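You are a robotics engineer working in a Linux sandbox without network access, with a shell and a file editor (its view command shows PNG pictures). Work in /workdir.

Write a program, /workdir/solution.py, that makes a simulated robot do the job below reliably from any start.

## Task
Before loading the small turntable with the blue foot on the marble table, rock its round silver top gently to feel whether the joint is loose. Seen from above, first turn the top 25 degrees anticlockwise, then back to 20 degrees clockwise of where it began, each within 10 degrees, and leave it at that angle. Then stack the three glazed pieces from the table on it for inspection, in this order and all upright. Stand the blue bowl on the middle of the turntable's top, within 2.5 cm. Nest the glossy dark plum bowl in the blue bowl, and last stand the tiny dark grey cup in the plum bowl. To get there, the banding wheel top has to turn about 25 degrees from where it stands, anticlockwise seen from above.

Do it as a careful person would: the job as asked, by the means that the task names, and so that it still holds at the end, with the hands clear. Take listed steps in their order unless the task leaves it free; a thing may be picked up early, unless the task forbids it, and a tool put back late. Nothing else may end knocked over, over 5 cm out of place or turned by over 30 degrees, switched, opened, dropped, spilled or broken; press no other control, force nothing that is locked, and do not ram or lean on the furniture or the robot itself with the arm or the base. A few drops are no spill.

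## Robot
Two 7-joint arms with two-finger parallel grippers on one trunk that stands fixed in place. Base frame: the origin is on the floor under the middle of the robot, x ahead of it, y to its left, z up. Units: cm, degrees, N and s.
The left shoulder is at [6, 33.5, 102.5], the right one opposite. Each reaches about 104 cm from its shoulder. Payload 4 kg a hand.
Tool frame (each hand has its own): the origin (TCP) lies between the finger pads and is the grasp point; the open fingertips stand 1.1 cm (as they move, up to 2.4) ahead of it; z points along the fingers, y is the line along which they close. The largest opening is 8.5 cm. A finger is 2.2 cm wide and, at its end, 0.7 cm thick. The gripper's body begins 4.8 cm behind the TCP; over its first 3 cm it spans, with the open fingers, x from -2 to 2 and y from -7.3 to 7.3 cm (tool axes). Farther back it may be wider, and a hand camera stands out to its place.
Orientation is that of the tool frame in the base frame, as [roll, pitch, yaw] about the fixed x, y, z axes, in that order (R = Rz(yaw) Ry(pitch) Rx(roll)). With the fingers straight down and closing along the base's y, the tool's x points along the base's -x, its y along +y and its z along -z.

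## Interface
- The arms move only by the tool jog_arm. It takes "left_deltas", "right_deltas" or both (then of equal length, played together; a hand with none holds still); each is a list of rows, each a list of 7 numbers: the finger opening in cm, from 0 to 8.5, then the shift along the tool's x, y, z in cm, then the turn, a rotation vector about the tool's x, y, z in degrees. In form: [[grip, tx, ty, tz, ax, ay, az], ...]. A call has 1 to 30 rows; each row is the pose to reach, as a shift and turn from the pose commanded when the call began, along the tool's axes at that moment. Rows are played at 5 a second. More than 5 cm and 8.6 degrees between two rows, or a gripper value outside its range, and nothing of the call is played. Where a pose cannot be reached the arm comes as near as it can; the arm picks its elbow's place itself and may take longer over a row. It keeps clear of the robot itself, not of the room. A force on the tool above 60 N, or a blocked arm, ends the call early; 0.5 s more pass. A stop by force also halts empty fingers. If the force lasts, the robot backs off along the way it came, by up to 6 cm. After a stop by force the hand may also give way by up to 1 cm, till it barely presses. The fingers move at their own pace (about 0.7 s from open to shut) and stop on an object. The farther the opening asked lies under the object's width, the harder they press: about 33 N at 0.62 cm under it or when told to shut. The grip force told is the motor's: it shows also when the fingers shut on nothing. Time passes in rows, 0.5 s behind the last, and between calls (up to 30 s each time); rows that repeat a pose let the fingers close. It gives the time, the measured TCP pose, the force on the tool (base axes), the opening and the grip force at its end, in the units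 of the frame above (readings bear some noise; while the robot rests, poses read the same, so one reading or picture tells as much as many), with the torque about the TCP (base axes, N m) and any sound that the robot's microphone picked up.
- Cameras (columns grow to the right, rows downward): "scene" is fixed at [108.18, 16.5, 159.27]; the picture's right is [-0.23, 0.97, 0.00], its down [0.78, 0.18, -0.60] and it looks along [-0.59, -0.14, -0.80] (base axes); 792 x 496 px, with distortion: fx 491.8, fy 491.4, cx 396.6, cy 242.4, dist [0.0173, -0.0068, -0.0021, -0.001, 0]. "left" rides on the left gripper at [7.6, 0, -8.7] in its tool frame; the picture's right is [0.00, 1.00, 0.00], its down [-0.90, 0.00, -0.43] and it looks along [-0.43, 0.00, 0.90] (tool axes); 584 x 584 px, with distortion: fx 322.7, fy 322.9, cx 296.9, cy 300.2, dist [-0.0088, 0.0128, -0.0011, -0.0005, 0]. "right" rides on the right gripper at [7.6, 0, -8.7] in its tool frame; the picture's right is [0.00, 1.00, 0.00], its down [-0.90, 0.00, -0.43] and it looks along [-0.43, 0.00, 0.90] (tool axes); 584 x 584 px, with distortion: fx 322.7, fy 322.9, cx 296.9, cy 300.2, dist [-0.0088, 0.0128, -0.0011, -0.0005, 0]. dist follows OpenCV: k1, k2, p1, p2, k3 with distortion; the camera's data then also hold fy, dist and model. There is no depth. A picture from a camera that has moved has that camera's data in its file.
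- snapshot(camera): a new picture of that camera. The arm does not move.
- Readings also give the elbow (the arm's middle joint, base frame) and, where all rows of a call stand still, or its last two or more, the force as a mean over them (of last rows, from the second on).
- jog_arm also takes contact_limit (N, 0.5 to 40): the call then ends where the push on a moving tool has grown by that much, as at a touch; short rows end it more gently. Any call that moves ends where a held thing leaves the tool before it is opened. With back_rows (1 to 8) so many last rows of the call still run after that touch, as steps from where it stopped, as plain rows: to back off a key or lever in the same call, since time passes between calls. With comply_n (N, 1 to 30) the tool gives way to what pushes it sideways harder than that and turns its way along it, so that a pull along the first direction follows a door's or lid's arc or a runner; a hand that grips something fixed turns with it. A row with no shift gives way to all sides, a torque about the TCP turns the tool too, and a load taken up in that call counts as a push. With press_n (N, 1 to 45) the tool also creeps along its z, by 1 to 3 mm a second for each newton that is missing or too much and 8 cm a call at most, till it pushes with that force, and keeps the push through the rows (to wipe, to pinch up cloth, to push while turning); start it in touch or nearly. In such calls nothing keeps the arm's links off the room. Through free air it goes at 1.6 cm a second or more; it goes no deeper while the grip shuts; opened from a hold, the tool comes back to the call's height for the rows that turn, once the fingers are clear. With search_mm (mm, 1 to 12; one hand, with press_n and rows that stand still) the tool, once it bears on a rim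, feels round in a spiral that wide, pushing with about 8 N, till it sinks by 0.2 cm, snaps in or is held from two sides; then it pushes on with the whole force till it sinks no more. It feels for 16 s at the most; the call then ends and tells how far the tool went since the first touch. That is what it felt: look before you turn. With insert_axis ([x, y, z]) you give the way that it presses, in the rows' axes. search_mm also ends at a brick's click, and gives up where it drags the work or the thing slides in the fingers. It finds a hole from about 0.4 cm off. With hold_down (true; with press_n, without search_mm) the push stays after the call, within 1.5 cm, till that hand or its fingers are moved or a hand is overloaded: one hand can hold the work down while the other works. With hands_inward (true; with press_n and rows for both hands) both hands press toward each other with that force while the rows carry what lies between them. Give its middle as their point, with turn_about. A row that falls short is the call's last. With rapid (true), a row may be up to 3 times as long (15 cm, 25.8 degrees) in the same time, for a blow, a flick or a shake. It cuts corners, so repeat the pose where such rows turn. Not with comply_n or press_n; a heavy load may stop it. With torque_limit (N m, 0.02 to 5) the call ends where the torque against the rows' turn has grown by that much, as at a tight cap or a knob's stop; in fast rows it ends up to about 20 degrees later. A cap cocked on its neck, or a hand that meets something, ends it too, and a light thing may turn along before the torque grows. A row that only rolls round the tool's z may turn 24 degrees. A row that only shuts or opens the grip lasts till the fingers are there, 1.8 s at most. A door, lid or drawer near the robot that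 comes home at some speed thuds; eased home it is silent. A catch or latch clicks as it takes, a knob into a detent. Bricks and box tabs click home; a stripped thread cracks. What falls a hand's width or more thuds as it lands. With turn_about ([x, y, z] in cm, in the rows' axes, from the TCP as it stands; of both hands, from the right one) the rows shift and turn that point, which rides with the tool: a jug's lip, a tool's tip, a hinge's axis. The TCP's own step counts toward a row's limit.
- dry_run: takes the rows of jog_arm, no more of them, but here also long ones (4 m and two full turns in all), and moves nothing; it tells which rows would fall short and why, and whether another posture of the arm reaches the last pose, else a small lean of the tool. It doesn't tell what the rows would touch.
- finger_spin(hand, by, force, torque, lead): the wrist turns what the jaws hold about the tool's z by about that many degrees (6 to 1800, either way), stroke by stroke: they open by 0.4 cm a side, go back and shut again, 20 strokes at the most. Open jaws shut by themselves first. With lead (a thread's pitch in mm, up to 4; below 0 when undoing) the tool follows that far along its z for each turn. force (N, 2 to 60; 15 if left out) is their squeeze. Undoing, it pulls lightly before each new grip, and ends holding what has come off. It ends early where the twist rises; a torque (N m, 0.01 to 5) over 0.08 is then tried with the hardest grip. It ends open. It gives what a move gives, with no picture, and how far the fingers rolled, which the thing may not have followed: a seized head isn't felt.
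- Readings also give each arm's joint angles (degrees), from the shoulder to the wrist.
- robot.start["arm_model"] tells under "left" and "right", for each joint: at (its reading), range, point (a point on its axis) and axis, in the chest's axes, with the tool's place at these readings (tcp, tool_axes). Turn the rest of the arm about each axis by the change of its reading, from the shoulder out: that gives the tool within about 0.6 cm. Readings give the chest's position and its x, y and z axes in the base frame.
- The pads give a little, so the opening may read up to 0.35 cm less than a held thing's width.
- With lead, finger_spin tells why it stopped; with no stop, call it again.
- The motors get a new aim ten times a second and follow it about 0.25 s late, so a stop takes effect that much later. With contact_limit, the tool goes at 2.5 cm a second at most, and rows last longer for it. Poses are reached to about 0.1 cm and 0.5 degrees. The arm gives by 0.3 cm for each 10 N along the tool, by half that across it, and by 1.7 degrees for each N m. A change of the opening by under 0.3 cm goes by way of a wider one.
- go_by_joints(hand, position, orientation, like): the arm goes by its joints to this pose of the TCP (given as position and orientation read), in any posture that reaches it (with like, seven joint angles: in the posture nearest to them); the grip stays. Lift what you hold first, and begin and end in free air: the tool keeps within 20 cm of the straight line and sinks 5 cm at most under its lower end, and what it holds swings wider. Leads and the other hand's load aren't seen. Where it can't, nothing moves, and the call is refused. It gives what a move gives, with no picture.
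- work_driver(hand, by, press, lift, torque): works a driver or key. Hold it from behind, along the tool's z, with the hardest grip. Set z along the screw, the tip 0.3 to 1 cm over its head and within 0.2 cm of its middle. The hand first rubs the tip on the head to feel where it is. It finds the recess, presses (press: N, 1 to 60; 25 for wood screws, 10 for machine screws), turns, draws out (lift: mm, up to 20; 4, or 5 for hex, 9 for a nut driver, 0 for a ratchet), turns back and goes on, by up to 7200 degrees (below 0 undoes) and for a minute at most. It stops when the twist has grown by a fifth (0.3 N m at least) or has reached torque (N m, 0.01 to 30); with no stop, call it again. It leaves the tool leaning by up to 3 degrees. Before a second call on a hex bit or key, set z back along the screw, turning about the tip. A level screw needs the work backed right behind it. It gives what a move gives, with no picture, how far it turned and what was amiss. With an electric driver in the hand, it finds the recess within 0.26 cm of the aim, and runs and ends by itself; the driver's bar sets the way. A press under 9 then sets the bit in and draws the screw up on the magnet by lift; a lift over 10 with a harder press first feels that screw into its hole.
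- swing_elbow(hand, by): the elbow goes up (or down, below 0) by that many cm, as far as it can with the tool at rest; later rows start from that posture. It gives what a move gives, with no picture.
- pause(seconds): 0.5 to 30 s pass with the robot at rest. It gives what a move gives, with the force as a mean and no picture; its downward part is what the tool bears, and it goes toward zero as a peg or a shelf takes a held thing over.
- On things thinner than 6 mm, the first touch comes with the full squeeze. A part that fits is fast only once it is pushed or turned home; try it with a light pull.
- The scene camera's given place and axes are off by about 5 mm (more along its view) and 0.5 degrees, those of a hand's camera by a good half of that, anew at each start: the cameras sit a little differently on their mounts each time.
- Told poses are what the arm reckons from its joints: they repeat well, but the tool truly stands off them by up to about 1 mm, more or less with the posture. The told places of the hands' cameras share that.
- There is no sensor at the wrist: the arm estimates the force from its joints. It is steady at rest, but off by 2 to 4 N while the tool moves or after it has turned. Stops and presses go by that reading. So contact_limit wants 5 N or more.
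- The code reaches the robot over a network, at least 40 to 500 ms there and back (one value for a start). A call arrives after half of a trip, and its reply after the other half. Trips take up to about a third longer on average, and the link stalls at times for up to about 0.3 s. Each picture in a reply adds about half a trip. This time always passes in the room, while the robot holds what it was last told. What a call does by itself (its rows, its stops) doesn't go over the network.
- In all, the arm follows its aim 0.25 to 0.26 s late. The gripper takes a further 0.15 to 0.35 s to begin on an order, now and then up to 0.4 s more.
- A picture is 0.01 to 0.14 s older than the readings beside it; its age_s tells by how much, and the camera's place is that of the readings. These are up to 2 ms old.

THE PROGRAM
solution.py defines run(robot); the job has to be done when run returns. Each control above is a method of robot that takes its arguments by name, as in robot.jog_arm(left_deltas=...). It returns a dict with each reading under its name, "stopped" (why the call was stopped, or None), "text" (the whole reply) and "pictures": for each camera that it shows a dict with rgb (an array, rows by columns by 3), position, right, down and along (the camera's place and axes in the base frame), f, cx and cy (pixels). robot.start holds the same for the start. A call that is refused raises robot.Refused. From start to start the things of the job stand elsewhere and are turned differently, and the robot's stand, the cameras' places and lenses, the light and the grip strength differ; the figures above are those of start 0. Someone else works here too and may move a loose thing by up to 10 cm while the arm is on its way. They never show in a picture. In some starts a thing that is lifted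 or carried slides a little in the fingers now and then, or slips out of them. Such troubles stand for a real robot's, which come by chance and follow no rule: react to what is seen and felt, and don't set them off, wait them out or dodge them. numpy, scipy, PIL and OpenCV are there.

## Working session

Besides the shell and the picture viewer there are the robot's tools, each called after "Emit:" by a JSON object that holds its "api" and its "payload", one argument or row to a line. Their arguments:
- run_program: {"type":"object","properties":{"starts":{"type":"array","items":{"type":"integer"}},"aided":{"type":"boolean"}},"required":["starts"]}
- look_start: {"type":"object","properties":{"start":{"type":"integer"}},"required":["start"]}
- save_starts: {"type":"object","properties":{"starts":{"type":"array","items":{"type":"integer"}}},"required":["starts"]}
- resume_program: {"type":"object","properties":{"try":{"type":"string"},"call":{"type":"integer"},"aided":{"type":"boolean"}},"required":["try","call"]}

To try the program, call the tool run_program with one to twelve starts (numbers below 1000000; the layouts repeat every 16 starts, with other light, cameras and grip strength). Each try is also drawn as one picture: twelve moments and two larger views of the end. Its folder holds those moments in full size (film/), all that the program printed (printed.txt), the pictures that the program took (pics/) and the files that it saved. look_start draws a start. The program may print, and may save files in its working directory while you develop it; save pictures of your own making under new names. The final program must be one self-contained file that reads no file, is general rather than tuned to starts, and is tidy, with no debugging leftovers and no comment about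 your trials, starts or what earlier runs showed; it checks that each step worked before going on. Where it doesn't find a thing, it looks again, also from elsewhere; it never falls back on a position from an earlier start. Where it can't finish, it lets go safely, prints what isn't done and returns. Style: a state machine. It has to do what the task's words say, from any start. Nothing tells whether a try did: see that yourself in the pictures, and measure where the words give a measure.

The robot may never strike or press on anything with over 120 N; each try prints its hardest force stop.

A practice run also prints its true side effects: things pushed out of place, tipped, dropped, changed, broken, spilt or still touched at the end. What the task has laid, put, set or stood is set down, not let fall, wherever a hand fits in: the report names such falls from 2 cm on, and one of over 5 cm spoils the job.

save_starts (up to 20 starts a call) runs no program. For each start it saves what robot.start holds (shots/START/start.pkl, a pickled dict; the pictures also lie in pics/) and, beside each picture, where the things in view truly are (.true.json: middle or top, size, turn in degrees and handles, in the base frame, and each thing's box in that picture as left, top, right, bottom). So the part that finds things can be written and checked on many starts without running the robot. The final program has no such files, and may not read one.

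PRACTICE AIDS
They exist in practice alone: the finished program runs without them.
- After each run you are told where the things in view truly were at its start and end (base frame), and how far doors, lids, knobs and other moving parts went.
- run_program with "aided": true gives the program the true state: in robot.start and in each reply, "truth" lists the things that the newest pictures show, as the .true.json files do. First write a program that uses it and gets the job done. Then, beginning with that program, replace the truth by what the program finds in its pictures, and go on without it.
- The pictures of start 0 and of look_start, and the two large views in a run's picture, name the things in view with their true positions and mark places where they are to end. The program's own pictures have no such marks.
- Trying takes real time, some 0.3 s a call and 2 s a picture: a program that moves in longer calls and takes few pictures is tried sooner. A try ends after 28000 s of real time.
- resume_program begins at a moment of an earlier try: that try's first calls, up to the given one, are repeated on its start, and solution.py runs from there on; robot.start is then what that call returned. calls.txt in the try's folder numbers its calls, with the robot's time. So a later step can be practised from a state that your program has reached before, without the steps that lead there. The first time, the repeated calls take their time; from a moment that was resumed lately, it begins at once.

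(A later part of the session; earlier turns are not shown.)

Emit:
{"api": "run_program", "payload": {
  "starts": [208,209,210,211,212,213,214,215,216,217,218,219],
  "aided": true
}}

```text
start 208: the program ran to its end; ended at 193 s after 102 calls; force stops 0; side effects: none; picture: runs/014_start208/film.png
truly, at the start (base frame, cm): banding wheel top middle [60.0, 1.0, 81.7], turned to 90.0 degrees (shut 0.0, open 360.0); glazed bowl middle [56.8, -25.0, 79.1], turned -97.0 degrees; banding wheel plate top [60.0, 1.0, 82.4], turned 180.0 degrees; glazed bowl middle [81.7, -9.6, 78.8], turned -121.0 degrees; glazed bowl top [56.8, -25.0, 76.6], turned -97.0 degrees; glazed cup middle [51.1, 31.0, 78.3], turned 139.0 degrees; plum bowl top [81.7, -9.6, 76.6], turned -121.0 degrees; calliper leg middle [57.9, -39.7, 76.6], turned to 0.0 degrees (shut 0.0, open 60.0); banding wheel middle [60.0, 1.0, 78.1], turned 90.0 degrees; calliper wing nut middle [50.5, -42.0, 77.4], turned to 0.0 degrees (shut 0.0, open 180.0); wooden callipers middle [59.3, -43.8, 76.9], turned -180.0 degrees; wine glass middle [77.0, -51.0, 85.7], turned -180.0 degrees
truly, at the end (base frame, cm): banding wheel top middle [60.0, 1.0, 81.7], turned to 71.1 degrees (shut 0.0, open 360.0); glazed bowl middle [60.0, 0.7, 85.6], turned -73.0 degrees; banding wheel plate top [60.0, 1.0, 82.4], turned 161.0 degrees; glazed bowl middle [60.0, 0.7, 85.9], turned -72.0 degrees; glazed bowl top [60.0, 0.7, 83.0], turned -73.0 degrees; glazed cup middle [59.9, 0.7, 86.0], turned 109.0 degrees; plum bowl top [60.0, 0.7, 83.6], turned -72.0 degrees; calliper wing nut middle [50.5, -42.0, 77.4], turned to 0.0 degrees (shut 0.0, open 180.0); calliper leg middle [57.9, -39.7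, 76.6], turned to 0.0 degrees (shut 0.0, open 60.0); wooden callipers middle [59.3, -43.8, 76.9], turned -180.0 degrees; rubber stamp middle [56.0, -60.0, 79.5], turned -90.0 degrees
truly, parts that move: banding wheel top turns from 0 (shut) to 360 (open) degrees: 90 at the start, 70.3 to 115.2 on the way, 71.1 at the end; calliper leg turns from 0 (shut) to 60 (open) degrees: 0 at the start, 0 to 0 on the way, 0 at the end; calliper wing nut turns from 0 (shut) to 180 (open) degrees: 0 at the start, 0 to 0 on the way, 0 at the end; ink pad lid turns from 0 (shut) to 150 (open) degrees: -0 at the start, -0 to -0 on the way, -0 at the end
Done: the top was rocked and stands at -21 degrees, with the pieces stacked on it.

start 209: the program ran to its end; ended at 179 s after 95 calls; force stops 0; side effects: none; picture: runs/014_start209/film.png
truly, at the start (base frame, cm): banding wheel top middle [55.0, 1.0, 81.7], turned to 90.0 degrees (shut 0.0, open 360.0); glazed bowl middle [59.3, -27.8, 79.1], turned 166.0 degrees; banding wheel plate top [55.0, 1.0, 82.4], turned 180.0 degrees; glazed bowl middle [83.7, -14.6, 78.8], turned 72.0 degrees; glazed bowl top [59.3, -27.8, 76.6], turned 166.0 degrees; glazed cup middle [66.3, 38.5, 78.3], turned -79.0 degrees; plum bowl top [83.7, -14.6, 76.6], turned 72.0 degrees; stirring stick middle [77.9, 22.0, 85.3], turned -177.0 degrees; glaze brush middle [77.1, 23.0, 85.4], turned -174.0 degrees; banding wheel middle [55.0, 1.0, 78.1], turned 90.0 degrees; glaze jar lid middle [78.0, 37.0, 84.4], turned -90.0 degrees; brush beaker middle [80.0, 23.0, 80.8], turned 180.0 degrees; glaze jar middle [78.0, 37.0, 80.4], turned -90.0 degrees; calliper wing nut middle [45.5, -42.0, 77.4], turned to 0.0 degrees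 (shut 0.0, open 180.0); calliper leg middle [52.9, -39.7, 76.6], turned to 0.0 degrees (shut 0.0, open 60.0); wooden callipers middle [54.3, -43.8, 76.9], turned 180.0 degrees
truly, at the end (base frame, cm): banding wheel top middle [55.0, 1.0, 81.7], turned to 69.5 degrees (shut 0.0, open 360.0); glazed bowl middle [55.2, 0.9, 85.6], turned -155.0 degrees; banding wheel plate top [55.0, 1.0, 82.4], turned 159.0 degrees; glazed bowl middle [55.1, 0.9, 85.9], turned 102.0 degrees; glazed bowl top [55.2, 0.9, 83.0], turned -155.0 degrees; glazed cup middle [55.4, 0.9, 86.0], turned -99.0 degrees; plum bowl top [55.1, 0.9, 83.6], turned 102.0 degrees; calliper wing nut middle [45.5, -42.0, 77.4], turned to 0.0 degrees (shut 0.0, open 180.0); calliper leg middle [52.9, -39.7, 76.6], turned to 0.0 degrees (shut 0.0, open 60.0); wooden callipers middle [54.3, -43.8, 76.9], turned 180.0 degrees; rubber stamp middle [51.0, -60.0, 79.5], turned -90.0 degrees; wine glass middle [72.0, -51.0, 85.7], turned 180.0 degrees
truly, parts that move: banding wheel top turns from 0 (shut) to 360 (open) degrees: 90 at the start, 67.8 to 114.9 on the way, 69.5 at the end; calliper wing nut turns from 0 (shut) to 180 (open) degrees: 0 at the start, 0 to 0 on the way, 0 at the end; calliper leg turns from 0 (shut) to 60 (open) degrees: 0 at the start, 0 to 0 on the way, 0 at the end
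Done: the top was rocked and stands at -22 degrees, with the pieces stacked on it.

start 210: the program ran to its end; ended at 183 s after 95 calls; force stops 0; side effects: none; picture: runs/014_start210/film.png
truly, at the start (base frame, cm): banding wheel top middle [50.0, 1.0, 81.7], turned to 90.0 degrees (shut 0.0, open 360.0); glazed bowl middle [62.0, -30.2, 79.1], turned -91.0 degrees; banding wheel plate top [50.0, 1.0, 82.4], turned 180.0 degrees; glazed bowl middle [77.2, -11.1, 78.8], turned 137.0 degrees; glazed bowl top [62.0, -30.2, 76.6], turned -91.0 degrees; glazed cup middle [53.9, 40.4, 78.3], turned -14.0 degrees; plum bowl top [77.2, -11.1, 76.6], turned 137.0 degrees; calliper leg middle [47.9, -39.7, 76.6], turned to 0.0 degrees (shut 0.0, open 60.0); banding wheel middle [50.0, 1.0, 78.1], turned 90.0 degrees; calliper wing nut middle [40.5, -42.0, 77.4], turned to 0.0 degrees (shut 0.0, open 180.0); wooden callipers middle [49.3, -43.8, 76.9], turned 180.0 degrees; lid middle [80.0, -41.0, 104.7], turned -100.0 degrees; wine glass middle [67.0, -51.0, 85.7], turned 180.0 degrees; white wine bottle middle [80.0, -41.0, 90.8], turned -100.0 degrees; stirring stick middle [72.9, 22.0, 85.3], turned -177.0 degrees; glaze brush middle [72.1, 23.0, 85.4], turned -174.0 degrees
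truly, at the end (base frame, cm): banding wheel top middle [50.0, 1.0, 81.7], turned to 68.5 degrees (shut 0.0, open 360.0); glazed bowl middle [50.3, 1.1, 85.6], turned -4.0 degrees; banding wheel plate top [50.0, 1.0, 82.4], turned 159.0 degrees; glazed bowl middle [50.1, 1.1, 85.9], turned -149.0 degrees; glazed bowl top [50.3, 1.1, 83.0], turned -4.0 degrees; glazed cup middle [49.9, 1.3, 86.0], turned -64.0 degrees; plum bowl top [50.1, 1.1, 83.6], turned -149.0 degrees; calliper wing nut middle [40.5, -42.0, 77.4], turned to 0.0 degrees (shut 0.0, open 180.0); calliper leg middle [47.9, -39.7, 76.6], turned to 0.0 degrees (shut 0.0, open 60.0); wooden callipers middle [49.3, -43.8, 76.9], turned 180.0 degrees; wine glass middle [67.0, -51.0, 85.7], turned 180.0 degrees; rubber stamp middle [46.0, -60.0, 79.5], turned -90.0 degrees; lid middle [80.0, -41.0, 104.7], turned -100.0 degrees; glaze jar lid middle [73.0, 37.0, 84.4], turned -90.0 degrees; stirring stick middle [72.9, 22.0, 85.3], turned -177.0 degrees; glaze brush middle [72.1, 23.0, 85.4], turned -174.0 degrees
truly, parts that move: banding wheel top turns from 0 (shut) to 360 (open) degrees: 90 at the start, 68.5 to 114.4 on the way, 68.5 at the end; calliper leg turns from 0 (shut) to 60 (open) degrees: 0 at the start, 0 to 0 on the way, 0 at the end; calliper wing nut turns from 0 (shut) to 180 (open) degrees: 0 at the start, 0 to 0 on the way, 0 at the end
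Done: the top was rocked and stands at -24 degrees, with the pieces stacked on it.

start 211: the program ran to its end; ended at 439 s after 224 calls; force stops 0; side effects: grey cup tipped; grey cup was dropped, not set down; glazed cup was let fall 15 cm into its place; picture: runs/014_start211/film.png
truly, at the start (base frame, cm): banding wheel top middle [55.0, 6.0, 81.7], turned to 90.0 degrees (shut 0.0, open 360.0); glazed bowl middle [65.0, -23.0, 79.1], turned 180.0 degrees; banding wheel plate top [55.0, 6.0, 82.4], turned 180.0 degrees; glazed bowl middle [74.0, -4.0, 78.8], turned -161.0 degrees; glazed bowl top [65.0, -23.0, 76.6], turned 180.0 degrees; glazed cup middle [69.6, 11.4, 78.3], turned 52.0 degrees; plum bowl top [74.0, -4.0, 76.6], turned -161.0 degrees; banding wheel middle [55.0, 6.0, 78.1], turned 90.0 degrees; stirring stick middle [77.9, 27.0, 85.3], turned -177.0 degrees; glaze brush middle [77.1, 28.0, 85.4], turned -174.0 degrees; calliper wing nut middle [45.5, -37.0, 77.4], turned to 0.0 degrees (shut 0.0, open 180.0); calliper leg middle [52.9, -34.7, 76.6], turned to 0.0 degrees (shut 0.0, open 60.0); glaze jar lid middle [78.0, 42.0, 84.4], turned -90.0 degrees; brush beaker middle [80.0, 28.0, 80.8], turned 180.0 degrees; wooden callipers middle [54.3, -38.8, 76.9], turned 180.0 degrees; glaze jar middle [78.0, 42.0, 80.4], turned -90.0 degrees
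truly, at the end (base frame, cm): banding wheel top middle [55.0, 6.0, 81.7], turned to 165.0 degrees (shut 0.0, open 360.0); glazed bowl middle [54.9, 6.1, 85.6], turned -119.0 degrees; glazed bowl middle [54.9, 6.1, 85.9], turned -120.0 degrees; glazed cup middle [65.3, 19.1, 78.2], turned -54.0 degrees; calliper wing nut middle [45.5, -37.0, 77.4], turned to 0.0 degrees (shut 0.0, open 180.0); calliper leg middle [52.9, -34.7, 76.6], turned to 0.0 degrees (shut 0.0, open 60.0); wooden callipers middle [54.3, -38.8, 76.9], turned 180.0 degrees; rubber stamp middle [51.0, -55.0, 79.5], turned -90.0 degrees; wine glass middle [72.0, -46.0, 85.7], turned 180.0 degrees
truly, parts that move: banding wheel top turns from 0 (shut) to 360 (open) degrees: 90 at the start, 68.8 to 167 on the way, 165 at the end; calliper wing nut turns from 0 (shut) to 180 (open) degrees: 0 at the start, 0 to 0 on the way, 0 at the end; calliper leg turns from 0 (shut) to 60 (open) degrees: 0 at the start, 0 to 0 on the way, 0 at the end
Not done: confirm that the top has kept its angle.
Not done: stand the cup in the plum bowl.
The last trouble was that the left arm did not get where it should: stopped in row 8 (left hand): the held thing left the tool; the commanded pose is now the measured one.

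start 212: the program ran to its end; ended at 204 s after 102 calls; force stops 0; side effects: none; picture: runs/014_start212/film.png
truly, at the start (base frame, cm): banding wheel top middle [55.0, 6.0, 81.7], turned to 90.0 degrees (shut 0.0, open 360.0); glazed bowl middle [54.4, -24.0, 79.1], turned -92.0 degrees; banding wheel plate top [55.0, 6.0, 82.4], turned 180.0 degrees; glazed bowl middle [76.8, -8.0, 78.8], turned 43.0 degrees; glazed bowl top [54.4, -24.0, 76.6], turned -92.0 degrees; glazed cup middle [51.7, 43.9, 78.3], turned -2.0 degrees; plum bowl top [76.8, -8.0, 76.6], turned 43.0 degrees; stirring stick middle [77.9, 27.0, 85.3], turned -177.0 degrees; glaze brush middle [77.1, 28.0, 85.4], turned -174.0 degrees; banding wheel middle [55.0, 6.0, 78.1], turned 90.0 degrees; glaze jar lid middle [78.0, 42.0, 84.4], turned -90.0 degrees; brush beaker middle [80.0, 28.0, 80.8], turned 180.0 degrees; calliper leg middle [52.9, -34.7, 76.6], turned to 0.0 degrees (shut 0.0, open 60.0); glaze jar middle [78.0, 42.0, 80.4], turned -90.0 degrees; calliper wing nut middle [45.5, -37.0, 77.4], turned to 0.0 degrees (shut 0.0, open 180.0); wooden callipers middle [54.3, -38.8, 76.9], turned 180.0 degrees
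truly, at the end (base frame, cm): banding wheel top middle [55.0, 6.0, 81.7], turned to 74.3 degrees (shut 0.0, open 360.0); glazed bowl middle [55.1, 5.8, 85.6], turned -34.0 degrees; banding wheel plate top [55.0, 6.0, 82.4], turned 164.0 degrees; glazed bowl middle [55.1, 5.8, 85.9], turned 75.0 degrees; glazed bowl top [55.1, 5.8, 83.0], turned -34.0 degrees; glazed cup middle [54.9, 5.9, 86.0], turned -42.0 degrees; plum bowl top [55.1, 5.8, 83.6], turned 75.0 degrees; calliper wing nut middle [45.5, -37.0, 77.4], turned to 0.0 degrees (shut 0.0, open 180.0); calliper leg middle [52.9, -34.7, 76.6], turned to 0.0 degrees (shut 0.0, open 60.0); wooden callipers middle [54.3, -38.8, 76.9], turned 180.0 degrees; rubber stamp middle [51.0, -55.0, 79.5], turned -90.0 degrees; wine glass middle [72.0, -46.0, 85.7], turned 180.0 degrees
truly, parts that move: banding wheel top turns from 0 (shut) to 360 (open) degrees: 90 at the start, 69.3 to 114.6 on the way, 74.3 at the end; calliper leg turns from 0 (shut) to 60 (open) degrees: 0 at the start, 0 to 0 on the way, 0 at the end; calliper wing nut turns from 0 (shut) to 180 (open) degrees: 0 at the start, 0 to 0 on the way, 0 at the end
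Done: the top was rocked and stands at -17 degrees, with the pieces stacked on it.

start 213: the program ran to its end; ended at 175 s after 94 calls; force stops 0; side effects: none; picture: runs/014_start213/film.png
truly, at the start (base frame, cm): banding wheel top middle [55.0, -4.0, 81.7], turned to 90.0 degrees (shut 0.0, open 360.0); glazed bowl middle [65.7, -31.6, 79.1], turned -170.0 degrees; banding wheel plate top [55.0, -4.0, 82.4], turned 180.0 degrees; glazed bowl middle [85.2, -21.9, 78.8], turned 56.0 degrees; glazed bowl top [65.7, -31.6, 76.6], turned -170.0 degrees; glazed cup middle [62.3, 29.5, 78.3], turned -58.0 degrees; plum bowl top [85.2, -21.9, 76.6], turned 56.0 degrees; banding wheel middle [55.0, -4.0, 78.1], turned 90.0 degrees; calliper leg middle [52.9, -44.7, 76.6], turned to 0.0 degrees (shut 0.0, open 60.0); calliper wing nut middle [45.5, -47.0, 77.4], turned to 0.0 degrees (shut 0.0, open 180.0); wooden callipers middle [54.3, -48.8, 76.9], turned 180.0 degrees; stirring stick middle [77.9, 17.0, 85.3], turned -177.0 degrees; glaze brush middle [77.1, 18.0, 85.4], turned -174.0 degrees; wine glass middle [72.0, -56.0, 85.7], turned 180.0 degrees; glaze jar lid middle [78.0, 32.0, 84.4], turned -90.0 degrees; brush beaker middle [80.0, 18.0, 80.8], turned 180.0 degrees
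truly, at the end (base frame, cm): banding wheel top middle [55.0, -4.0, 81.7], turned to 71.0 degrees (shut 0.0, open 360.0); glazed bowl middle [55.0, -4.3, 85.6], turned -119.0 degrees; banding wheel plate top [55.0, -4.0, 82.4], turned 161.0 degrees; glazed bowl middle [54.8, -4.4, 85.9], turned 96.0 degrees; glazed bowl top [55.0, -4.3, 83.0], turned -119.0 degrees; glazed cup middle [54.9, -4.4, 86.0], turned -87.0 degrees; plum bowl top [54.8, -4.4, 83.6], turned 96.0 degrees; calliper wing nut middle [45.5, -47.0, 77.4], turned to 0.0 degrees (shut 0.0, open 180.0); calliper leg middle [52.9, -44.7, 76.6], turned to 0.0 degrees (shut 0.0, open 60.0); wooden callipers middle [54.3, -48.8, 76.9], turned 180.0 degrees; unfired clay bowl middle [55.0, 62.0, 78.7], turned 180.0 degrees; wine glass middle [72.0, -56.0, 85.7], turned 180.0 degrees; rubber stamp middle [51.0, -65.0, 79.5], turned -90.0 degrees
truly, parts that move: banding wheel top turns from 0 (shut) to 360 (open) degrees: 90 at the start, 70.3 to 115.5 on the way, 71 at the end; calliper leg turns from 0 (shut) to 60 (open) degrees: 0 at the start, 0 to 0 on the way, 0 at the end; calliper wing nut turns from 0 (shut) to 180 (open) degrees: 0 at the start, 0 to 0 on the way, 0 at the end
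Done: the top was rocked and stands at -21 degrees, with the pieces stacked on it.

start 214: the program ran to its end; ended at 180 s after 98 calls; force stops 0; side effects: none; picture: runs/014_start214/film.png
truly, at the start (base frame, cm): banding wheel top middle [55.0, -4.0, 81.7], turned to 90.0 degrees (shut 0.0, open 360.0); glazed bowl middle [62.4, -34.1, 79.1], turned -6.0 degrees; banding wheel plate top [55.0, -4.0, 82.4], turned 180.0 degrees; glazed bowl middle [83.7, -12.1, 78.8], turned -132.0 degrees; glazed bowl top [62.4, -34.1, 76.6], turned -6.0 degrees; glazed cup middle [56.3, 32.9, 78.3], turned 157.0 degrees; plum bowl top [83.7, -12.1, 76.6], turned -132.0 degrees; banding wheel middle [55.0, -4.0, 78.1], turned 90.0 degrees; calliper leg middle [52.9, -44.7, 76.6], turned to 0.0 degrees (shut 0.0, open 60.0); calliper wing nut middle [45.5, -47.0, 77.4], turned to 0.0 degrees (shut 0.0, open 180.0); wooden callipers middle [54.3, -48.8, 76.9], turned 180.0 degrees; stirring stick middle [77.9, 17.0, 85.3], turned -177.0 degrees; glaze brush middle [77.1, 18.0, 85.4], turned -174.0 degrees; lid middle [85.0, -46.0, 104.7], turned -100.0 degrees; wine glass middle [72.0, -56.0, 85.7], turned 180.0 degrees; glaze jar lid middle [78.0, 32.0, 84.4], turned -90.0 degrees
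truly, at the end (base frame, cm): banding wheel top middle [55.0, -4.0, 81.7], turned to 69.5 degrees (shut 0.0, open 360.0); glazed bowl middle [54.6, -4.4, 85.6], turned 75.0 degrees; banding wheel plate top [55.0, -4.0, 82.4], turned 159.0 degrees; glazed bowl middle [54.7, -4.4, 85.9], turned -78.0 degrees; glazed bowl top [54.6, -4.4, 83.0], turned 75.0 degrees; glazed cup middle [54.9, -4.4, 86.0], turned 118.0 degrees; plum bowl top [54.7, -4.4, 83.6], turned -78.0 degrees; calliper wing nut middle [45.5, -47.0, 77.4], turned to 0.0 degrees (shut 0.0, open 180.0); calliper leg middle [52.9, -44.7, 76.6], turned to 0.0 degrees (shut 0.0, open 60.0); wooden callipers middle [54.3, -48.8, 76.9], turned 180.0 degrees; unfired clay bowl middle [55.0, 62.0, 78.7], turned 180.0 degrees; wine glass middle [72.0, -56.0, 85.7], turned 180.0 degrees; rubber stamp middle [51.0, -65.0, 79.5], turned -90.0 degrees
truly, parts that move: banding wheel top turns from 0 (shut) to 360 (open) degrees: 90 at the start, 69.5 to 117 on the way, 69.5 at the end; calliper leg turns from 0 (shut) to 60 (open) degrees: 0 at the start, 0 to 0 on the way, 0 at the end; calliper wing nut turns from 0 (shut) to 180 (open) degrees: 0 at the start, 0 to 0 on the way, 0 at the end
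Not done: confirm that the top has kept its angle.

start 215: the program ran to its end; ended at 175 s after 95 calls; force stops 0; side effects: none; picture: runs/014_start215/film.png
truly, at the start (base frame, cm): banding wheel top middle [55.0, 1.0, 81.7], turned to 90.0 degrees (shut 0.0, open 360.0); glazed bowl middle [48.2, -28.0, 79.1], turned -83.0 degrees; banding wheel plate top [55.0, 1.0, 82.4], turned 180.0 degrees; glazed bowl middle [67.9, -16.1, 78.8], turned -5.0 degrees; glazed bowl top [48.2, -28.0, 76.6], turned -83.0 degrees; glazed cup middle [54.2, 31.8, 78.3], turned -112.0 degrees; plum bowl top [67.9, -16.1, 76.6], turned -5.0 degrees; calliper wing nut middle [45.5, -42.0, 77.4], turned to 0.0 degrees (shut 0.0, open 180.0); calliper leg middle [52.9, -39.7, 76.6], turned to 0.0 degrees (shut 0.0, open 60.0); wooden callipers middle [54.3, -43.8, 76.9], turned 180.0 degrees; wine glass middle [72.0, -51.0, 85.7], turned 180.0 degrees; banding wheel middle [55.0, 1.0, 78.1], turned 90.0 degrees; rubber stamp middle [51.0, -60.0, 79.5], turned -90.0 degrees; stirring stick middle [77.9, 22.0, 85.3], turned -177.0 degrees; white wine bottle middle [85.0, -41.0, 90.8], turned -100.0 degrees; glaze brush middle [77.1, 23.0, 85.4], turned -174.0 degrees
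truly, at the end (base frame, cm): banding wheel top middle [55.0, 1.0, 81.7], turned to 71.2 degrees (shut 0.0, open 360.0); glazed bowl middle [54.8, 1.6, 85.6], turned -53.0 degrees; banding wheel plate top [55.0, 1.0, 82.4], turned 161.0 degrees; glazed bowl middle [54.7, 1.5, 86.0], turned 33.0 degrees; glazed bowl top [54.8, 1.6, 83.0], turned -53.0 degrees; glazed cup middle [54.7, 1.5, 86.1], turned -138.0 degrees; plum bowl top [54.6, 1.4, 83.8], turned 33.0 degrees; calliper wing nut middle [45.5, -42.0, 77.4], turned to 0.0 degrees (shut 0.0, open 180.0); calliper leg middle [52.9, -39.7, 76.6], turned to 0.0 degrees (shut 0.0, open 60.0); wooden callipers middle [54.3, -43.8, 76.9], turned 180.0 degrees; rubber stamp middle [51.0, -60.0, 79.5], turned -90.0 degrees; wine glass middle [72.0, -51.0, 85.7], turned 180.0 degrees
truly, parts that move: banding wheel top turns from 0 (shut) to 360 (open) degrees: 90 at the start, 68.9 to 114.6 on the way, 71.2 at the end; calliper wing nut turns from 0 (shut) to 180 (open) degrees: 0 at the start, 0 to 0 on the way, 0 at the end; calliper leg turns from 0 (shut) to 60 (open) degrees: 0 at the start, 0 to 0 on the way, 0 at the end
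Done: the top was rocked and stands at -21 degrees, with the pieces stacked on it.

start 216: the program ran to its end; ended at 199 s after 93 calls; force stops 0; side effects: none; picture: runs/014_start216/film.png
truly, at the start (base frame, cm): banding wheel top middle [60.0, 6.0, 81.7], turned to 90.0 degrees (shut 0.0, open 360.0); glazed bowl middle [65.7, -26.5, 79.1], turned -96.0 degrees; banding wheel plate top [60.0, 6.0, 82.4], turned 180.0 degrees; glazed bowl middle [85.1, -4.4, 78.8], turned -41.0 degrees; glazed bowl top [65.7, -26.5, 76.6], turned -96.0 degrees; glazed cup middle [66.0, 32.1, 78.3], turned -3.0 degrees; plum bowl top [85.1, -4.4, 76.6], turned -41.0 degrees; calliper wing nut middle [50.5, -37.0, 77.4], turned to 0.0 degrees (shut 0.0, open 180.0); calliper leg middle [57.9, -34.7, 76.6], turned to 0.0 degrees (shut 0.0, open 60.0); wooden callipers middle [59.3, -38.8, 76.9], turned 180.0 degrees; banding wheel middle [60.0, 6.0, 78.1], turned 90.0 degrees; wine glass middle [77.0, -46.0, 85.7], turned 180.0 degrees; rubber stamp middle [56.0, -55.0, 79.5], turned -90.0 degrees
truly, at the end (base frame, cm): banding wheel top middle [60.0, 6.0, 81.7], turned to 70.2 degrees (shut 0.0, open 360.0); glazed bowl middle [59.8, 5.7, 85.6], turned -40.0 degrees; banding wheel plate top [60.0, 6.0, 82.4], turned 160.0 degrees; glazed bowl middle [59.6, 5.5, 85.9], turned -6.0 degrees; glazed bowl top [59.8, 5.7, 83.0], turned -40.0 degrees; glazed cup middle [59.7, 5.3, 86.0], turned -33.0 degrees; plum bowl top [59.6, 5.5, 83.6], turned -6.0 degrees; calliper wing nut middle [50.5, -37.0, 77.4], turned to 0.0 degrees (shut 0.0, open 180.0); calliper leg middle [57.9, -34.7, 76.6], turned to 0.0 degrees (shut 0.0, open 60.0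); wooden callipers middle [59.3, -38.8, 76.9], turned 180.0 degrees; rubber stamp middle [56.0, -55.0, 79.5], turned -90.0 degrees; wine glass middle [77.0, -46.0, 85.7], turned 180.0 degrees
truly, parts that move: banding wheel top turns from 0 (shut) to 360 (open) degrees: 90 at the start, 69.5 to 114.6 on the way, 70.2 at the end; calliper wing nut turns from 0 (shut) to 180 (open) degrees: 0 at the start, 0 to 0 on the way, 0 at the end; calliper leg turns from 0 (shut) to 60 (open) degrees: 0 at the start, 0 to 0 on the way, 0 at the end
Done: the top was rocked and stands at -22 degrees, with the pieces stacked on it.

start 217: the program ran to its end; ended at 240 s after 104 calls; force stops 0; side effects: none; picture: runs/014_start217/film.png
truly, at the start (base frame, cm): banding wheel top middle [60.0, 1.0, 81.7], turned to 90.0 degrees (shut 0.0, open 360.0); glazed bowl middle [75.6, -31.7, 79.1], turned -88.0 degrees; banding wheel plate top [60.0, 1.0, 82.4], turned 180.0 degrees; glazed bowl middle [80.0, -8.5, 78.8], turned -42.0 degrees; glazed bowl top [75.6, -31.7, 76.6], turned -88.0 degrees; glazed cup middle [76.0, 12.3, 78.3], turned -156.0 degrees; plum bowl top [80.0, -8.5, 76.6], turned -42.0 degrees; calliper wing nut middle [50.5, -42.0, 77.4], turned to 0.0 degrees (shut 0.0, open 180.0); calliper leg middle [57.9, -39.7, 76.6], turned to 0.0 degrees (shut 0.0, open 60.0); wooden callipers middle [59.3, -43.8, 76.9], turned 180.0 degrees; banding wheel middle [60.0, 1.0, 78.1], turned 90.0 degrees; wine glass middle [77.0, -51.0, 85.7], turned 180.0 degrees; rubber stamp middle [56.0, -60.0, 79.5], turned -90.0 degrees; stirring stick middle [82.9, 22.0, 85.3], turned -177.0 degrees; lid middle [90.0, -41.0, 104.7], turned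 -100.0 degrees
truly, at the end (base frame, cm): banding wheel top middle [60.0, 1.0, 81.7], turned to 70.8 degrees (shut 0.0, open 360.0); glazed bowl middle [60.0, 0.9, 85.6], turned 21.0 degrees; banding wheel plate top [60.0, 1.0, 82.4], turned 161.0 degrees; glazed bowl middle [59.7, 0.7, 86.2], turned -36.0 degrees; glazed bowl top [60.0, 0.9, 83.0], turned 21.0 degrees; glazed cup middle [59.6, 0.8, 86.3], turned 109.0 degrees; plum bowl top [59.4, 0.6, 84.0], turned -36.0 degrees; calliper wing nut middle [50.5, -42.0, 77.4], turned to 0.0 degrees (shut 0.0, open 180.0); calliper leg middle [57.9, -39.7, 76.6], turned to 0.0 degrees (shut 0.0, open 60.0); wooden callipers middle [59.3, -43.8, 76.9], turned 180.0 degrees; rubber stamp middle [56.0, -60.0, 79.5], turned -90.0 degrees
truly, parts that move: banding wheel top turns from 0 (shut) to 360 (open) degrees: 90 at the start, 68.3 to 115.6 on the way, 70.8 at the end; calliper wing nut turns from 0 (shut) to 180 (open) degrees: 0 at the start, 0 to 0 on the way, 0 at the end; calliper leg turns from 0 (shut) to 60 (open) degrees: 0 at the start, 0 to 0 on the way, 0 at the end
Done: the top was rocked and stands at -21 degrees, with the pieces stacked on it.

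start 218: the program ran to its end; ended at 194 s after 103 calls; force stops 0; side effects: none; picture: runs/014_start218/film.png
truly, at the start (base frame, cm): banding wheel top middle [50.0, 1.0, 81.7], turned to 90.0 degrees (shut 0.0, open 360.0); glazed bowl middle [60.0, -28.0, 79.1], turned 180.0 degrees; banding wheel plate top [50.0, 1.0, 82.4], turned 180.0 degrees; glazed bowl middle [80.1, -11.2, 78.8], turned 36.0 degrees; glazed bowl top [60.0, -28.0, 76.6], turned 180.0 degrees; glazed cup middle [45.6, 48.4, 78.3], turned 116.0 degrees; plum bowl top [80.1, -11.2, 76.6], turned 36.0 degrees; stirring stick middle [72.9, 22.0, 85.3], turned -177.0 degrees; glaze brush middle [72.1, 23.0, 85.4], turned -174.0 degrees; banding wheel middle [50.0, 1.0, 78.1], turned 90.0 degrees; glaze jar lid middle [73.0, 37.0, 84.4], turned -90.0 degrees; brush beaker middle [75.0, 23.0, 80.8], turned 180.0 degrees; glaze jar middle [73.0, 37.0, 80.4], turned -90.0 degrees; calliper leg middle [47.9, -39.7, 76.6], turned to 0.0 degrees (shut 0.0, open 60.0); calliper wing nut middle [40.5, -42.0, 77.4], turned to 0.0 degrees (shut 0.0, open 180.0); wooden callipers middle [49.3, -43.8, 76.9], turned 180.0 degrees
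truly, at the end (base frame, cm): banding wheel top middle [50.0, 1.0, 81.7], turned to 69.8 degrees (shut 0.0, open 360.0); glazed bowl middle [49.9, 0.7, 85.6], turned -112.0 degrees; banding wheel plate top [50.0, 1.0, 82.4], turned 160.0 degrees; glazed bowl middle [49.8, 0.6, 85.9], turned 67.0 degrees; glazed bowl top [49.9, 0.7, 83.0], turned -112.0 degrees; glazed cup middle [49.6, 0.4, 86.0], turned 56.0 degrees; plum bowl top [49.8, 0.6, 83.6], turned 67.0 degrees; calliper wing nut middle [40.5, -42.0, 77.4], turned to 0.0 degrees (shut 0.0, open 180.0); calliper leg middle [47.9, -39.7, 76.6], turned to 0.0 degrees (shut 0.0, open 60.0); wooden callipers middle [49.3, -43.8, 76.9], turned 180.0 degrees; wine glass middle [67.0, -51.0, 85.7], turned 180.0 degrees; rubber stamp middle [46.0, -60.0, 79.5], turned -90.0 degrees; lid middle [80.0, -41.0, 104.7], turned -100.0 degrees; glaze jar lid middle [73.0, 37.0, 84.4], turned -90.0 degrees; stirring stick middle [72.9, 22.0, 85.3], turned -177.0 degrees; glaze brush middle [72.1, 23.0, 85.4], turned -174.0 degrees
truly, parts that move: banding wheel top turns from 0 (shut) to 360 (open) degrees: 90 at the start, 68.3 to 114.6 on the way, 69.8 at the end; calliper leg turns from 0 (shut) to 60 (open) degrees: 0 at the start, 0 to 0 on the way, 0 at the end; calliper wing nut turns from 0 (shut) to 180 (open) degrees: 0 at the start, 0 to 0 on the way, 0 at the end
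Done: the top was rocked and stands at -23 degrees, with the pieces stacked on it.

start 219: the program ran to its end; ended at 219 s after 103 calls; force stops 0; side effects: none; picture: runs/014_start219/film.png
truly, at the start (base frame, cm): banding wheel top middle [55.0, 1.0, 81.7], turned to 90.0 degrees (shut 0.0, open 360.0); glazed bowl middle [51.7, -27.9, 79.1], turned -172.0 degrees; banding wheel plate top [55.0, 1.0, 82.4], turned 180.0 degrees; glazed bowl middle [79.5, -16.0, 78.8], turned 156.0 degrees; glazed bowl top [51.7, -27.9, 76.6], turned -172.0 degrees; glazed cup middle [67.0, 4.2, 78.3], turned -83.0 degrees; plum bowl top [79.5, -16.0, 76.6], turned 156.0 degrees; calliper wing nut middle [45.5, -42.0, 77.4], turned to 0.0 degrees (shut 0.0, open 180.0); calliper leg middle [52.9, -39.7, 76.6], turned to 0.0 degrees (shut 0.0, open 60.0); wooden callipers middle [54.3, -43.8, 76.9], turned 180.0 degrees; banding wheel middle [55.0, 1.0, 78.1], turned 90.0 degrees; wine glass middle [72.0, -51.0, 85.7], turned 180.0 degrees; lid middle [85.0, -41.0, 104.7], turned -100.0 degrees; rubber stamp middle [51.0, -60.0, 79.5], turned -90.0 degrees; stirring stick middle [77.9, 22.0, 85.3], turned -177.0 degrees; glaze brush middle [77.1, 23.0, 85.4], turned -174.0 degrees
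truly, at the end (base frame, cm): banding wheel top middle [55.0, 1.0, 81.7], turned to 70.1 degrees (shut 0.0, open 360.0); glazed bowl middle [55.0, 0.9, 85.6], turned -80.0 degrees; banding wheel plate top [55.0, 1.0, 82.4], turned 160.0 degrees; glazed bowl middle [55.0, 0.7, 85.9], turned -153.0 degrees; glazed bowl top [55.0, 0.9, 83.0], turned -80.0 degrees; glazed cup middle [55.0, 0.3, 86.0], turned -138.0 degrees; plum bowl top [55.0, 0.7, 83.6], turned -153.0 degrees; calliper wing nut middle [45.5, -42.0, 77.4], turned to 0.0 degrees (shut 0.0, open 180.0); calliper leg middle [52.9, -39.7, 76.6], turned to 0.0 degrees (shut 0.0, open 60.0); wooden callipers middle [54.3, -43.8, 76.9], turned 180.0 degrees; rubber stamp middle [51.0, -60.0, 79.5], turned -90.0 degrees; wine glass middle [72.0, -51.0, 85.7], turned 180.0 degrees
truly, parts that move: banding wheel top turns from 0 (shut) to 360 (open) degrees: 90 at the start, 68.5 to 115.2 on the way, 70.1 at the end; calliper wing nut turns from 0 (shut) to 180 (open) degrees: 0 at the start, 0 to 0 on the way, 0 at the end; calliper leg turns from 0 (shut) to 60 (open) degrees: 0 at the start, 0 to 0 on the way, 0 at the end
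Done: the top was rocked and stands at -22 degrees, with the pieces stacked on it.
```

```bash
cd /workdir && python dev/rep2.py 014
```

```text
014_start208 71.1 [0, 0, 0] 0.2/1 1.5/2 0.0/1 ['plum 4.0 tip13 T room3.4 risk0.0022', 'moved-plum@APPR']
014_start209 69.5 [0, 0, 0] 0.0/0 1.6/2 0.0/0 []
014_start210 68.5 [0, 0, 0] 0.0/0 1.4/3 0.0/0 []
014_start211 165.0 [0, 0, 83] 0.0/1 1.4/1 ['view2-plum', 'view3-plum', 'view2-cup', 'view3-cup', "cup:carry Snag('the left arm did not get where it should: stopped ", 'TURN_WHEEL cup', 'view2-cup', 'view3-cup', 'cup 7.0 tip0 T room1.3 risk0.0002', 'moved-cup@APPR', 'cup 7.0 tip10 T room1.1 risk0.0000', "cup:carry Snag('the left arm did not get where it should: stopped ", 'view2-cup', 'view3-cup', 'cup 7.0 tip20 T room1.5 risk0.0035', 'moved-cup@APPR', 'cup 7.0 tip20 T room1.4 risk0.0040', 'moved-cup@APPR', 'cup 7.0 tip20 T room1.4 risk0.0030', 'moved-cup@APPR', 'cup 7.0 tip20 T room1.3 risk0.0026', 'moved-cup@APPR', 'cup 7.0 tip20 T room1.4 risk0.0036', 'moved-cup@APPR', 'cup 7.0 tip20 T room1.4 risk0.0030', 'moved-cup@APPR']
014_start212 74.3 [0, 0, 0] 0.1/1 1.5/3 0.0/0 ['moved-blue@APPR']
014_start213 71.0 [0, 0, 0] 0.3/0 1.4/0 0.0/0 []
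014_start214 69.5 [0, 0, 0] 0.1/0 1.7/1 0.0/0 ['view2-None', 'view3-None']
014_start215 71.2 [0, 2, 2] 0.1/2 1.2/2 0.0/2 []
014_start216 70.2 [0, 0, 0] 0.3/0 1.7/1 0.0/1 []
014_start217 70.8 [0, 7, 7] 0.2/0 1.2/2 0.1/2 ['moved-blue@APPR']
014_start218 69.8 [0, 0, 0] 0.1/1 1.4/3 0.0/0 ['moved-blue@APPR']
014_start219 70.1 [0, 0, 0] 0.0/0 1.3/2 0.0/3 ['moved-plum@APPR', 'cup 2.2 tip0 T room1.2 risk0.0000']
```

```bash
cd /workdir && sed -n '/^FIND_PIECE cup/,$p' runs/014_start211/log.txt | sed 's/ J6,7=\[[^]]*\]//' | cut -c1-215 | head -105
```

```text
FIND_PIECE cup
  77 snap s t=134.7 
  78 jog_ r t=140.2 P=[40.13,-36.11,109.95] o=8.52 F=[0.2,0.2,0.1] 
  79 jog_ l t=144.0 P=[61.43,10.58,109.86] o=8.52 F=[0.1,-1.3,0.2] 
  80 snap l t=144.0 
APPROACH cup
    > grasp left 7.0 cam -14 tip 0 inward 16 roll -5 stretch 67.7 fit True room 2.1 risk 0.0002 0.1s cup@[69.49 11.39 78.3 ] lean 0.0 err [-0.11 -0.01 -0.  ] true 0
  81 jog_ l t=149.3 P=[67.75,11.18,98.6] o=7.03 F=[-2.1,-1.5,1.0] 
  82 jog_ l t=151.5 P=[69.36,11.45,95.62] o=7.03 F=[-2.2,-0.6,-1.0] 
  83 jog_ l t=153.9 P=[69.49,11.42,84.7] o=7.03 F=[-2.7,-0.6,0.2] 
  84 snap l t=153.9 
    > follow_piece True cup@[69.56 11.19 78.3 ] lean 0.0 err [-0.04 -0.21 -0.  ] true 0
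PICK_UP cup
  85 jog_ l t=157.7 P=[69.61,11.19,79.77] o=7.03 F=[1.0,1.8,-0.6] 
  86 snap l t=157.7 
    > follow_piece True cup@[69.57 11.43 78.3 ] lean 0.0 err [-0.03  0.03  0.  ] true 0
  87 jog_ l t=160.2 P=[69.62,11.19,79.81] o=4.63 F=[0.3,1.3,-0.7] cup=([69.6,11.2,78.3],53.0,0) 
  88 jog_ l t=161.9 P=[69.5,11.16,81.79] o=4.63 F=[-0.3,-0.8,-2.8] cup=([69.5,11.2,80.3],53.0,0) 
CARRY cup
  89 snap l t=161.9 
    > read_hold [-0.13 -0.2   3.96] cup@[69.44 11.38 80.13] lean 0.4 err [-0.06  0.18 -0.17] true 0
  90 jog_ l t=165.0 P=[69.0,11.44,94.95] o=3.84 F=[0.2,0.9,-1.0] cup=([67.3,14.4,78.2],-13.0,83) stopped in row 12 (left hand): the held thing left the tool; the commanded pose is now the
!! SNAG carry Snag('the left arm did not get where it should: stopped in row 12 (left hand): the held thing left the tool; the commanded pose is now the measured one')
RECOVER cup
  91 jog_ l t=166.6 P=[69.01,11.43,95.0] o=5.83 F=[0.4,-0.2,-2.5] 
  92 jog_ l t=169.0 P=[69.01,11.46,97.98] o=5.83 F=[-1.1,-0.5,-3.8] 
  93 jog_ l t=169.8 P=[68.54,11.59,97.99] o=5.83 F=[0.4,-0.2,-2.2] 
INSPECT cup
  94 jog_ l t=174.8 P=[52.31,3.69,97.98] o=8.52 F=[2.8,-0.7,-0.1] 
  95 jog_ l t=176.3 P=[50.0,2.47,97.99] o=8.52 F=[3.5,-1.7,-0.9] 
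  96 snap l t=176.3 
    > read_wheel [54.94  5.94 82.4 ] angle 42.0 true 41.8 blue@[54.83  6.13 85.55] lean 0.0 err [-0.17 -0.07 -0.05] true 0 | plum@[54.8   5.85 86.1 ] lean 2.2 err [-0.2  -0.25  0.2 ] true 0
TURN_WHEEL cup
  97 jog_ l t=178.5 P=[54.81,6.03,95.29] o=2.47 F=[4.1,-0.3,-1.2] 
  98 jog_ l t=180.3 P=[54.94,5.97,87.63] o=2.47 F=[2.7,-1.1,1.2] 
  99 jog_ l t=184.7 P=[54.82,5.89,86.05] o=2.47 F=[-1.0,1.7,-0.8] stopped in row 19 (left hand): the force on the tool changed by as much as was asked; the 
  100 jog_ l t=191.3 P=[54.9,5.83,86.05] o=2.47 F=[0.3,3.6,8.0] top=74.4 blue=([55.2,6.1,85.6],151.0,0) plum=([55.1,5.9,85.9],150.0,0) 
  101 jog_ l t=196.3 P=[54.99,5.8,86.05] o=2.47 F=[-0.5,0.6,7.2] top=97.4 blue=([55.1,6.1,85.6],174.0,0) plum=([55.2,5.9,85.9],173.0,0) 
  102 jog_ l t=201.3 P=[54.89,5.81,86.04] o=2.47 F=[1.3,2.8,4.0] top=127.8 blue=([55.0,6.2,85.6],-156.0,0) plum=([55.1,6.0,85.9],-157.0,0) 
  103 jog_ l t=206.3 P=[54.83,5.9,86.03] o=2.47 F=[-4.0,0.7,3.1] top=165.6 blue=([54.9,6.1,85.6],-118.0,0) plum=([54.9,6.1,85.9],-119.0,0) 
  104 jog_ l t=211.3 P=[54.86,5.87,86.31] o=2.47 F=[-2.4,0.9,-0.9] top=167.0 blue=([54.9,6.1,85.6],-117.0,0) plum=([54.9,6.1,85.9],-118.0,0) 
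  105 jog_ l t=216.2 P=[54.95,5.81,86.49] o=2.47 F=[-2.2,0.4,-3.2] 
  106 jog_ l t=221.2 P=[54.82,5.88,86.62] o=2.47 F=[-4.2,-0.4,-2.0] 
  107 jog_ l t=226.2 P=[54.94,5.83,86.75] o=2.47 F=[-2.1,0.3,-2.9] 
  108 jog_ l t=231.2 P=[54.94,5.8,86.92] o=2.47 F=[-2.4,3.7,-0.6] 
  109 jog_ l t=236.2 P=[54.87,5.82,86.81] o=2.47 F=[-0.3,-1.8,-3.7] 
  110 jog_ l t=239.8 P=[54.9,5.86,86.99] o=2.47 F=[-1.2,-0.5,-0.6] 
  111 jog_ l t=241.8 P=[54.93,5.9,94.98] o=2.47 F=[0.4,2.0,-2.5] 
INSPECT cup
  112 jog_ l t=246.8 P=[53.12,4.61,96.12] o=8.47 F=[-2.4,1.7,-1.9] 
  113 jog_ l t=251.8 P=[50.75,3.07,97.55] o=8.47 F=[-1.5,1.0,-2.4] 
  114 jog_ l t=254.6 P=[49.97,2.48,97.97] o=8.47 F=[0.8,1.3,-0.6] 
  115 snap l t=254.6 
    > read_wheel [54.95  5.93 82.4 ] angle None true 77.0 blue@[54.74  6.06 85.55] lean 0.0 err [-0.16 -0.04 -0.05] true 0 | plum@[54.84  5.89 86.02] lean 3.0 err [-0.06 -0.21  0.12] true 0
  116 jog_ l t=256.1 P=[48.39,1.38,94.0] o=8.47 F=[-0.1,1.1,0.8] 
  117 snap l t=256.1 
    > read_wheel [54.96  5.9  82.4 ] angle None true 77.0 blue@[54.74  6.06 85.55] lean 0.0 err [-0.16 -0.04 -0.05] true 0 | plum@[54.84  5.89 86.02] lean 3.0 err [-0.06 -0.21  0.12] true 0
  118 jog_ l t=258.7 P=[51.99,0.72,98.06] o=8.47 F=[-1.3,2.2,-1.0] 
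  119 snap l t=258.7 
    > read_wheel [54.99  5.96 82.4 ] angle None true 77.0 blue@[54.74  6.06 85.55] lean 0.0 err [-0.16 -0.04 -0.05] true 0 | plum@[54.84  5.89 86.02] lean 3.0 err [-0.06 -0.21  0.12] true 0
FIND_PIECE cup
  120 snap s t=258.7 
  121 jog_ l t=262.7 P=[46.74,3.5,109.97] o=8.47 F=[1.4,0.3,-2.2] 
  122 snap l t=262.7 
  123 jog_ l t=263.9 P=[48.63,6.73,109.99] o=8.47 F=[1.5,0.8,-0.6] 
  124 snap l t=263.9 
  125 jog_ l t=265.4 P=[44.41,3.09,109.98] o=8.47 F=[1.8,2.3,-1.6] 
  126 snap l t=265.4 
  127 jog_ l t=266.8 P=[49.07,-0.09,110.0] o=8.47 F=[-0.6,1.4,-1.5] 
  128 snap l t=266.8 
  129 jog_ l t=269.8 P=[49.58,22.5,109.92] o=8.47 F=[0.8,-1.1,-1.7] 
  130 snap l t=269.8 
  131 jog_ l t=272.2 P=[40.02,35.96,110.06] o=8.47 F=[-0.8,0.8,-2.1] 
  132 jog_ r t=274.4 P=[49.62,-22.43,110.01] o=8.52 F=[-2.0,-1.6,2.0] 
  133 snap r t=274.4 
  134 jog_ r t=276.8 P=[40.03,-36.12,109.95] o=8.52 F=[-2.4,0.5,0.8] 
  135 jog_ l t=281.6 P=[68.23,2.76,110.08] o=8.47 F=[1.3,-0.7,-1.1] 
  136 snap l t=281.6 
APPROACH cup
    > grasp left 7.0 cam 1 tip 0 inward -29 roll -18 stretch 64.4 fit True room 1.3 risk 0.0002 0.1s cup@[66.99 14.48 78.3 ] lean 0.0 err [-0.31  0.08  0.1 ] true 83
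  137 jog_ l t=286.9 P=[67.32,10.88,99.97] o=7.01 F=[-1.0,0.4,-0.8] 
  138 jog_ l t=289.9 P=[66.99,14.51,95.75] o=7.01 F=[-1.4,-1.8,-1.3] 
  139 jog_ l t=292.3 P=[66.97,14.5,84.66] o=7.01 F=[-1.4,1.8,-1.1] 
  140 snap l t=292.3 
    > follow_piece False cup@[66.99 14.48 78.3 ] lean 0.0 err [-0.31  0.08  0.1 ] true 83
  141 jog_ l t=294.9 P=[66.97,14.49,87.72] o=7.01 F=[-1.9,1.2,-2.3] 
  142 jog_ l t=296.5 P=[66.96,14.5,97.0] o=7.01 F=[-1.9,-0.1,-1.4] 
FIND_PIECE cup
  143 snap s t=296.5 
  144 jog_ l t=301.7 P=[52.98,7.13,105.87] o=8.47 F=[-0.5,0.2,-0.7] 
  145 jog_ l t=304.9 P=[46.24,3.6,110.0] o=8.47 F=[1.0,-1.1,-0.8] 
  146 snap l t=304.9 
  147 jog_ l t=306.2 P=[48.58,6.14,109.98] o=8.47 F=[0.6,0.7,-2.0] 
  148 snap l t=306.2 
  149 jog_ l t=308.9 P=[49.65,22.48,110.12] o=8.47 F=[-0.2,1.2,-1.9] 
  150 snap l t=308.9 
  151 jog_ l t=312.1 P=[74.25,22.3,110.0] o=8.47 F=[0.2,1.5,-2.0] 
  152 snap l t=312.1 
  153 jog_ l t=316.1 P=[49.06,-0.17,109.95] o=8.47 F=[0.7,1.5,-1.5] 
  154 snap l t=316.1 
  155 jog_ l t=318.6 P=[68.05,2.64,109.84] o=8.47 F=[-1.8,2.7,-2.3] 
  156 snap l t=318.6 
APPROACH cup
    > grasp left 7.0 cam -102 tip 10 inward -102 roll 90 stretch 64.1 fit True room 1.1 risk 0.0000 0.1s cup@[67.01 14.51 78.3 ] lean 0.0 err [-0.29  0.11  0.1 ] true 83
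  157 jog_ l t=323.0 P=[67.67,17.46,95.53] o=7.01 F=[-1.5,1.5,-2.1] 
```

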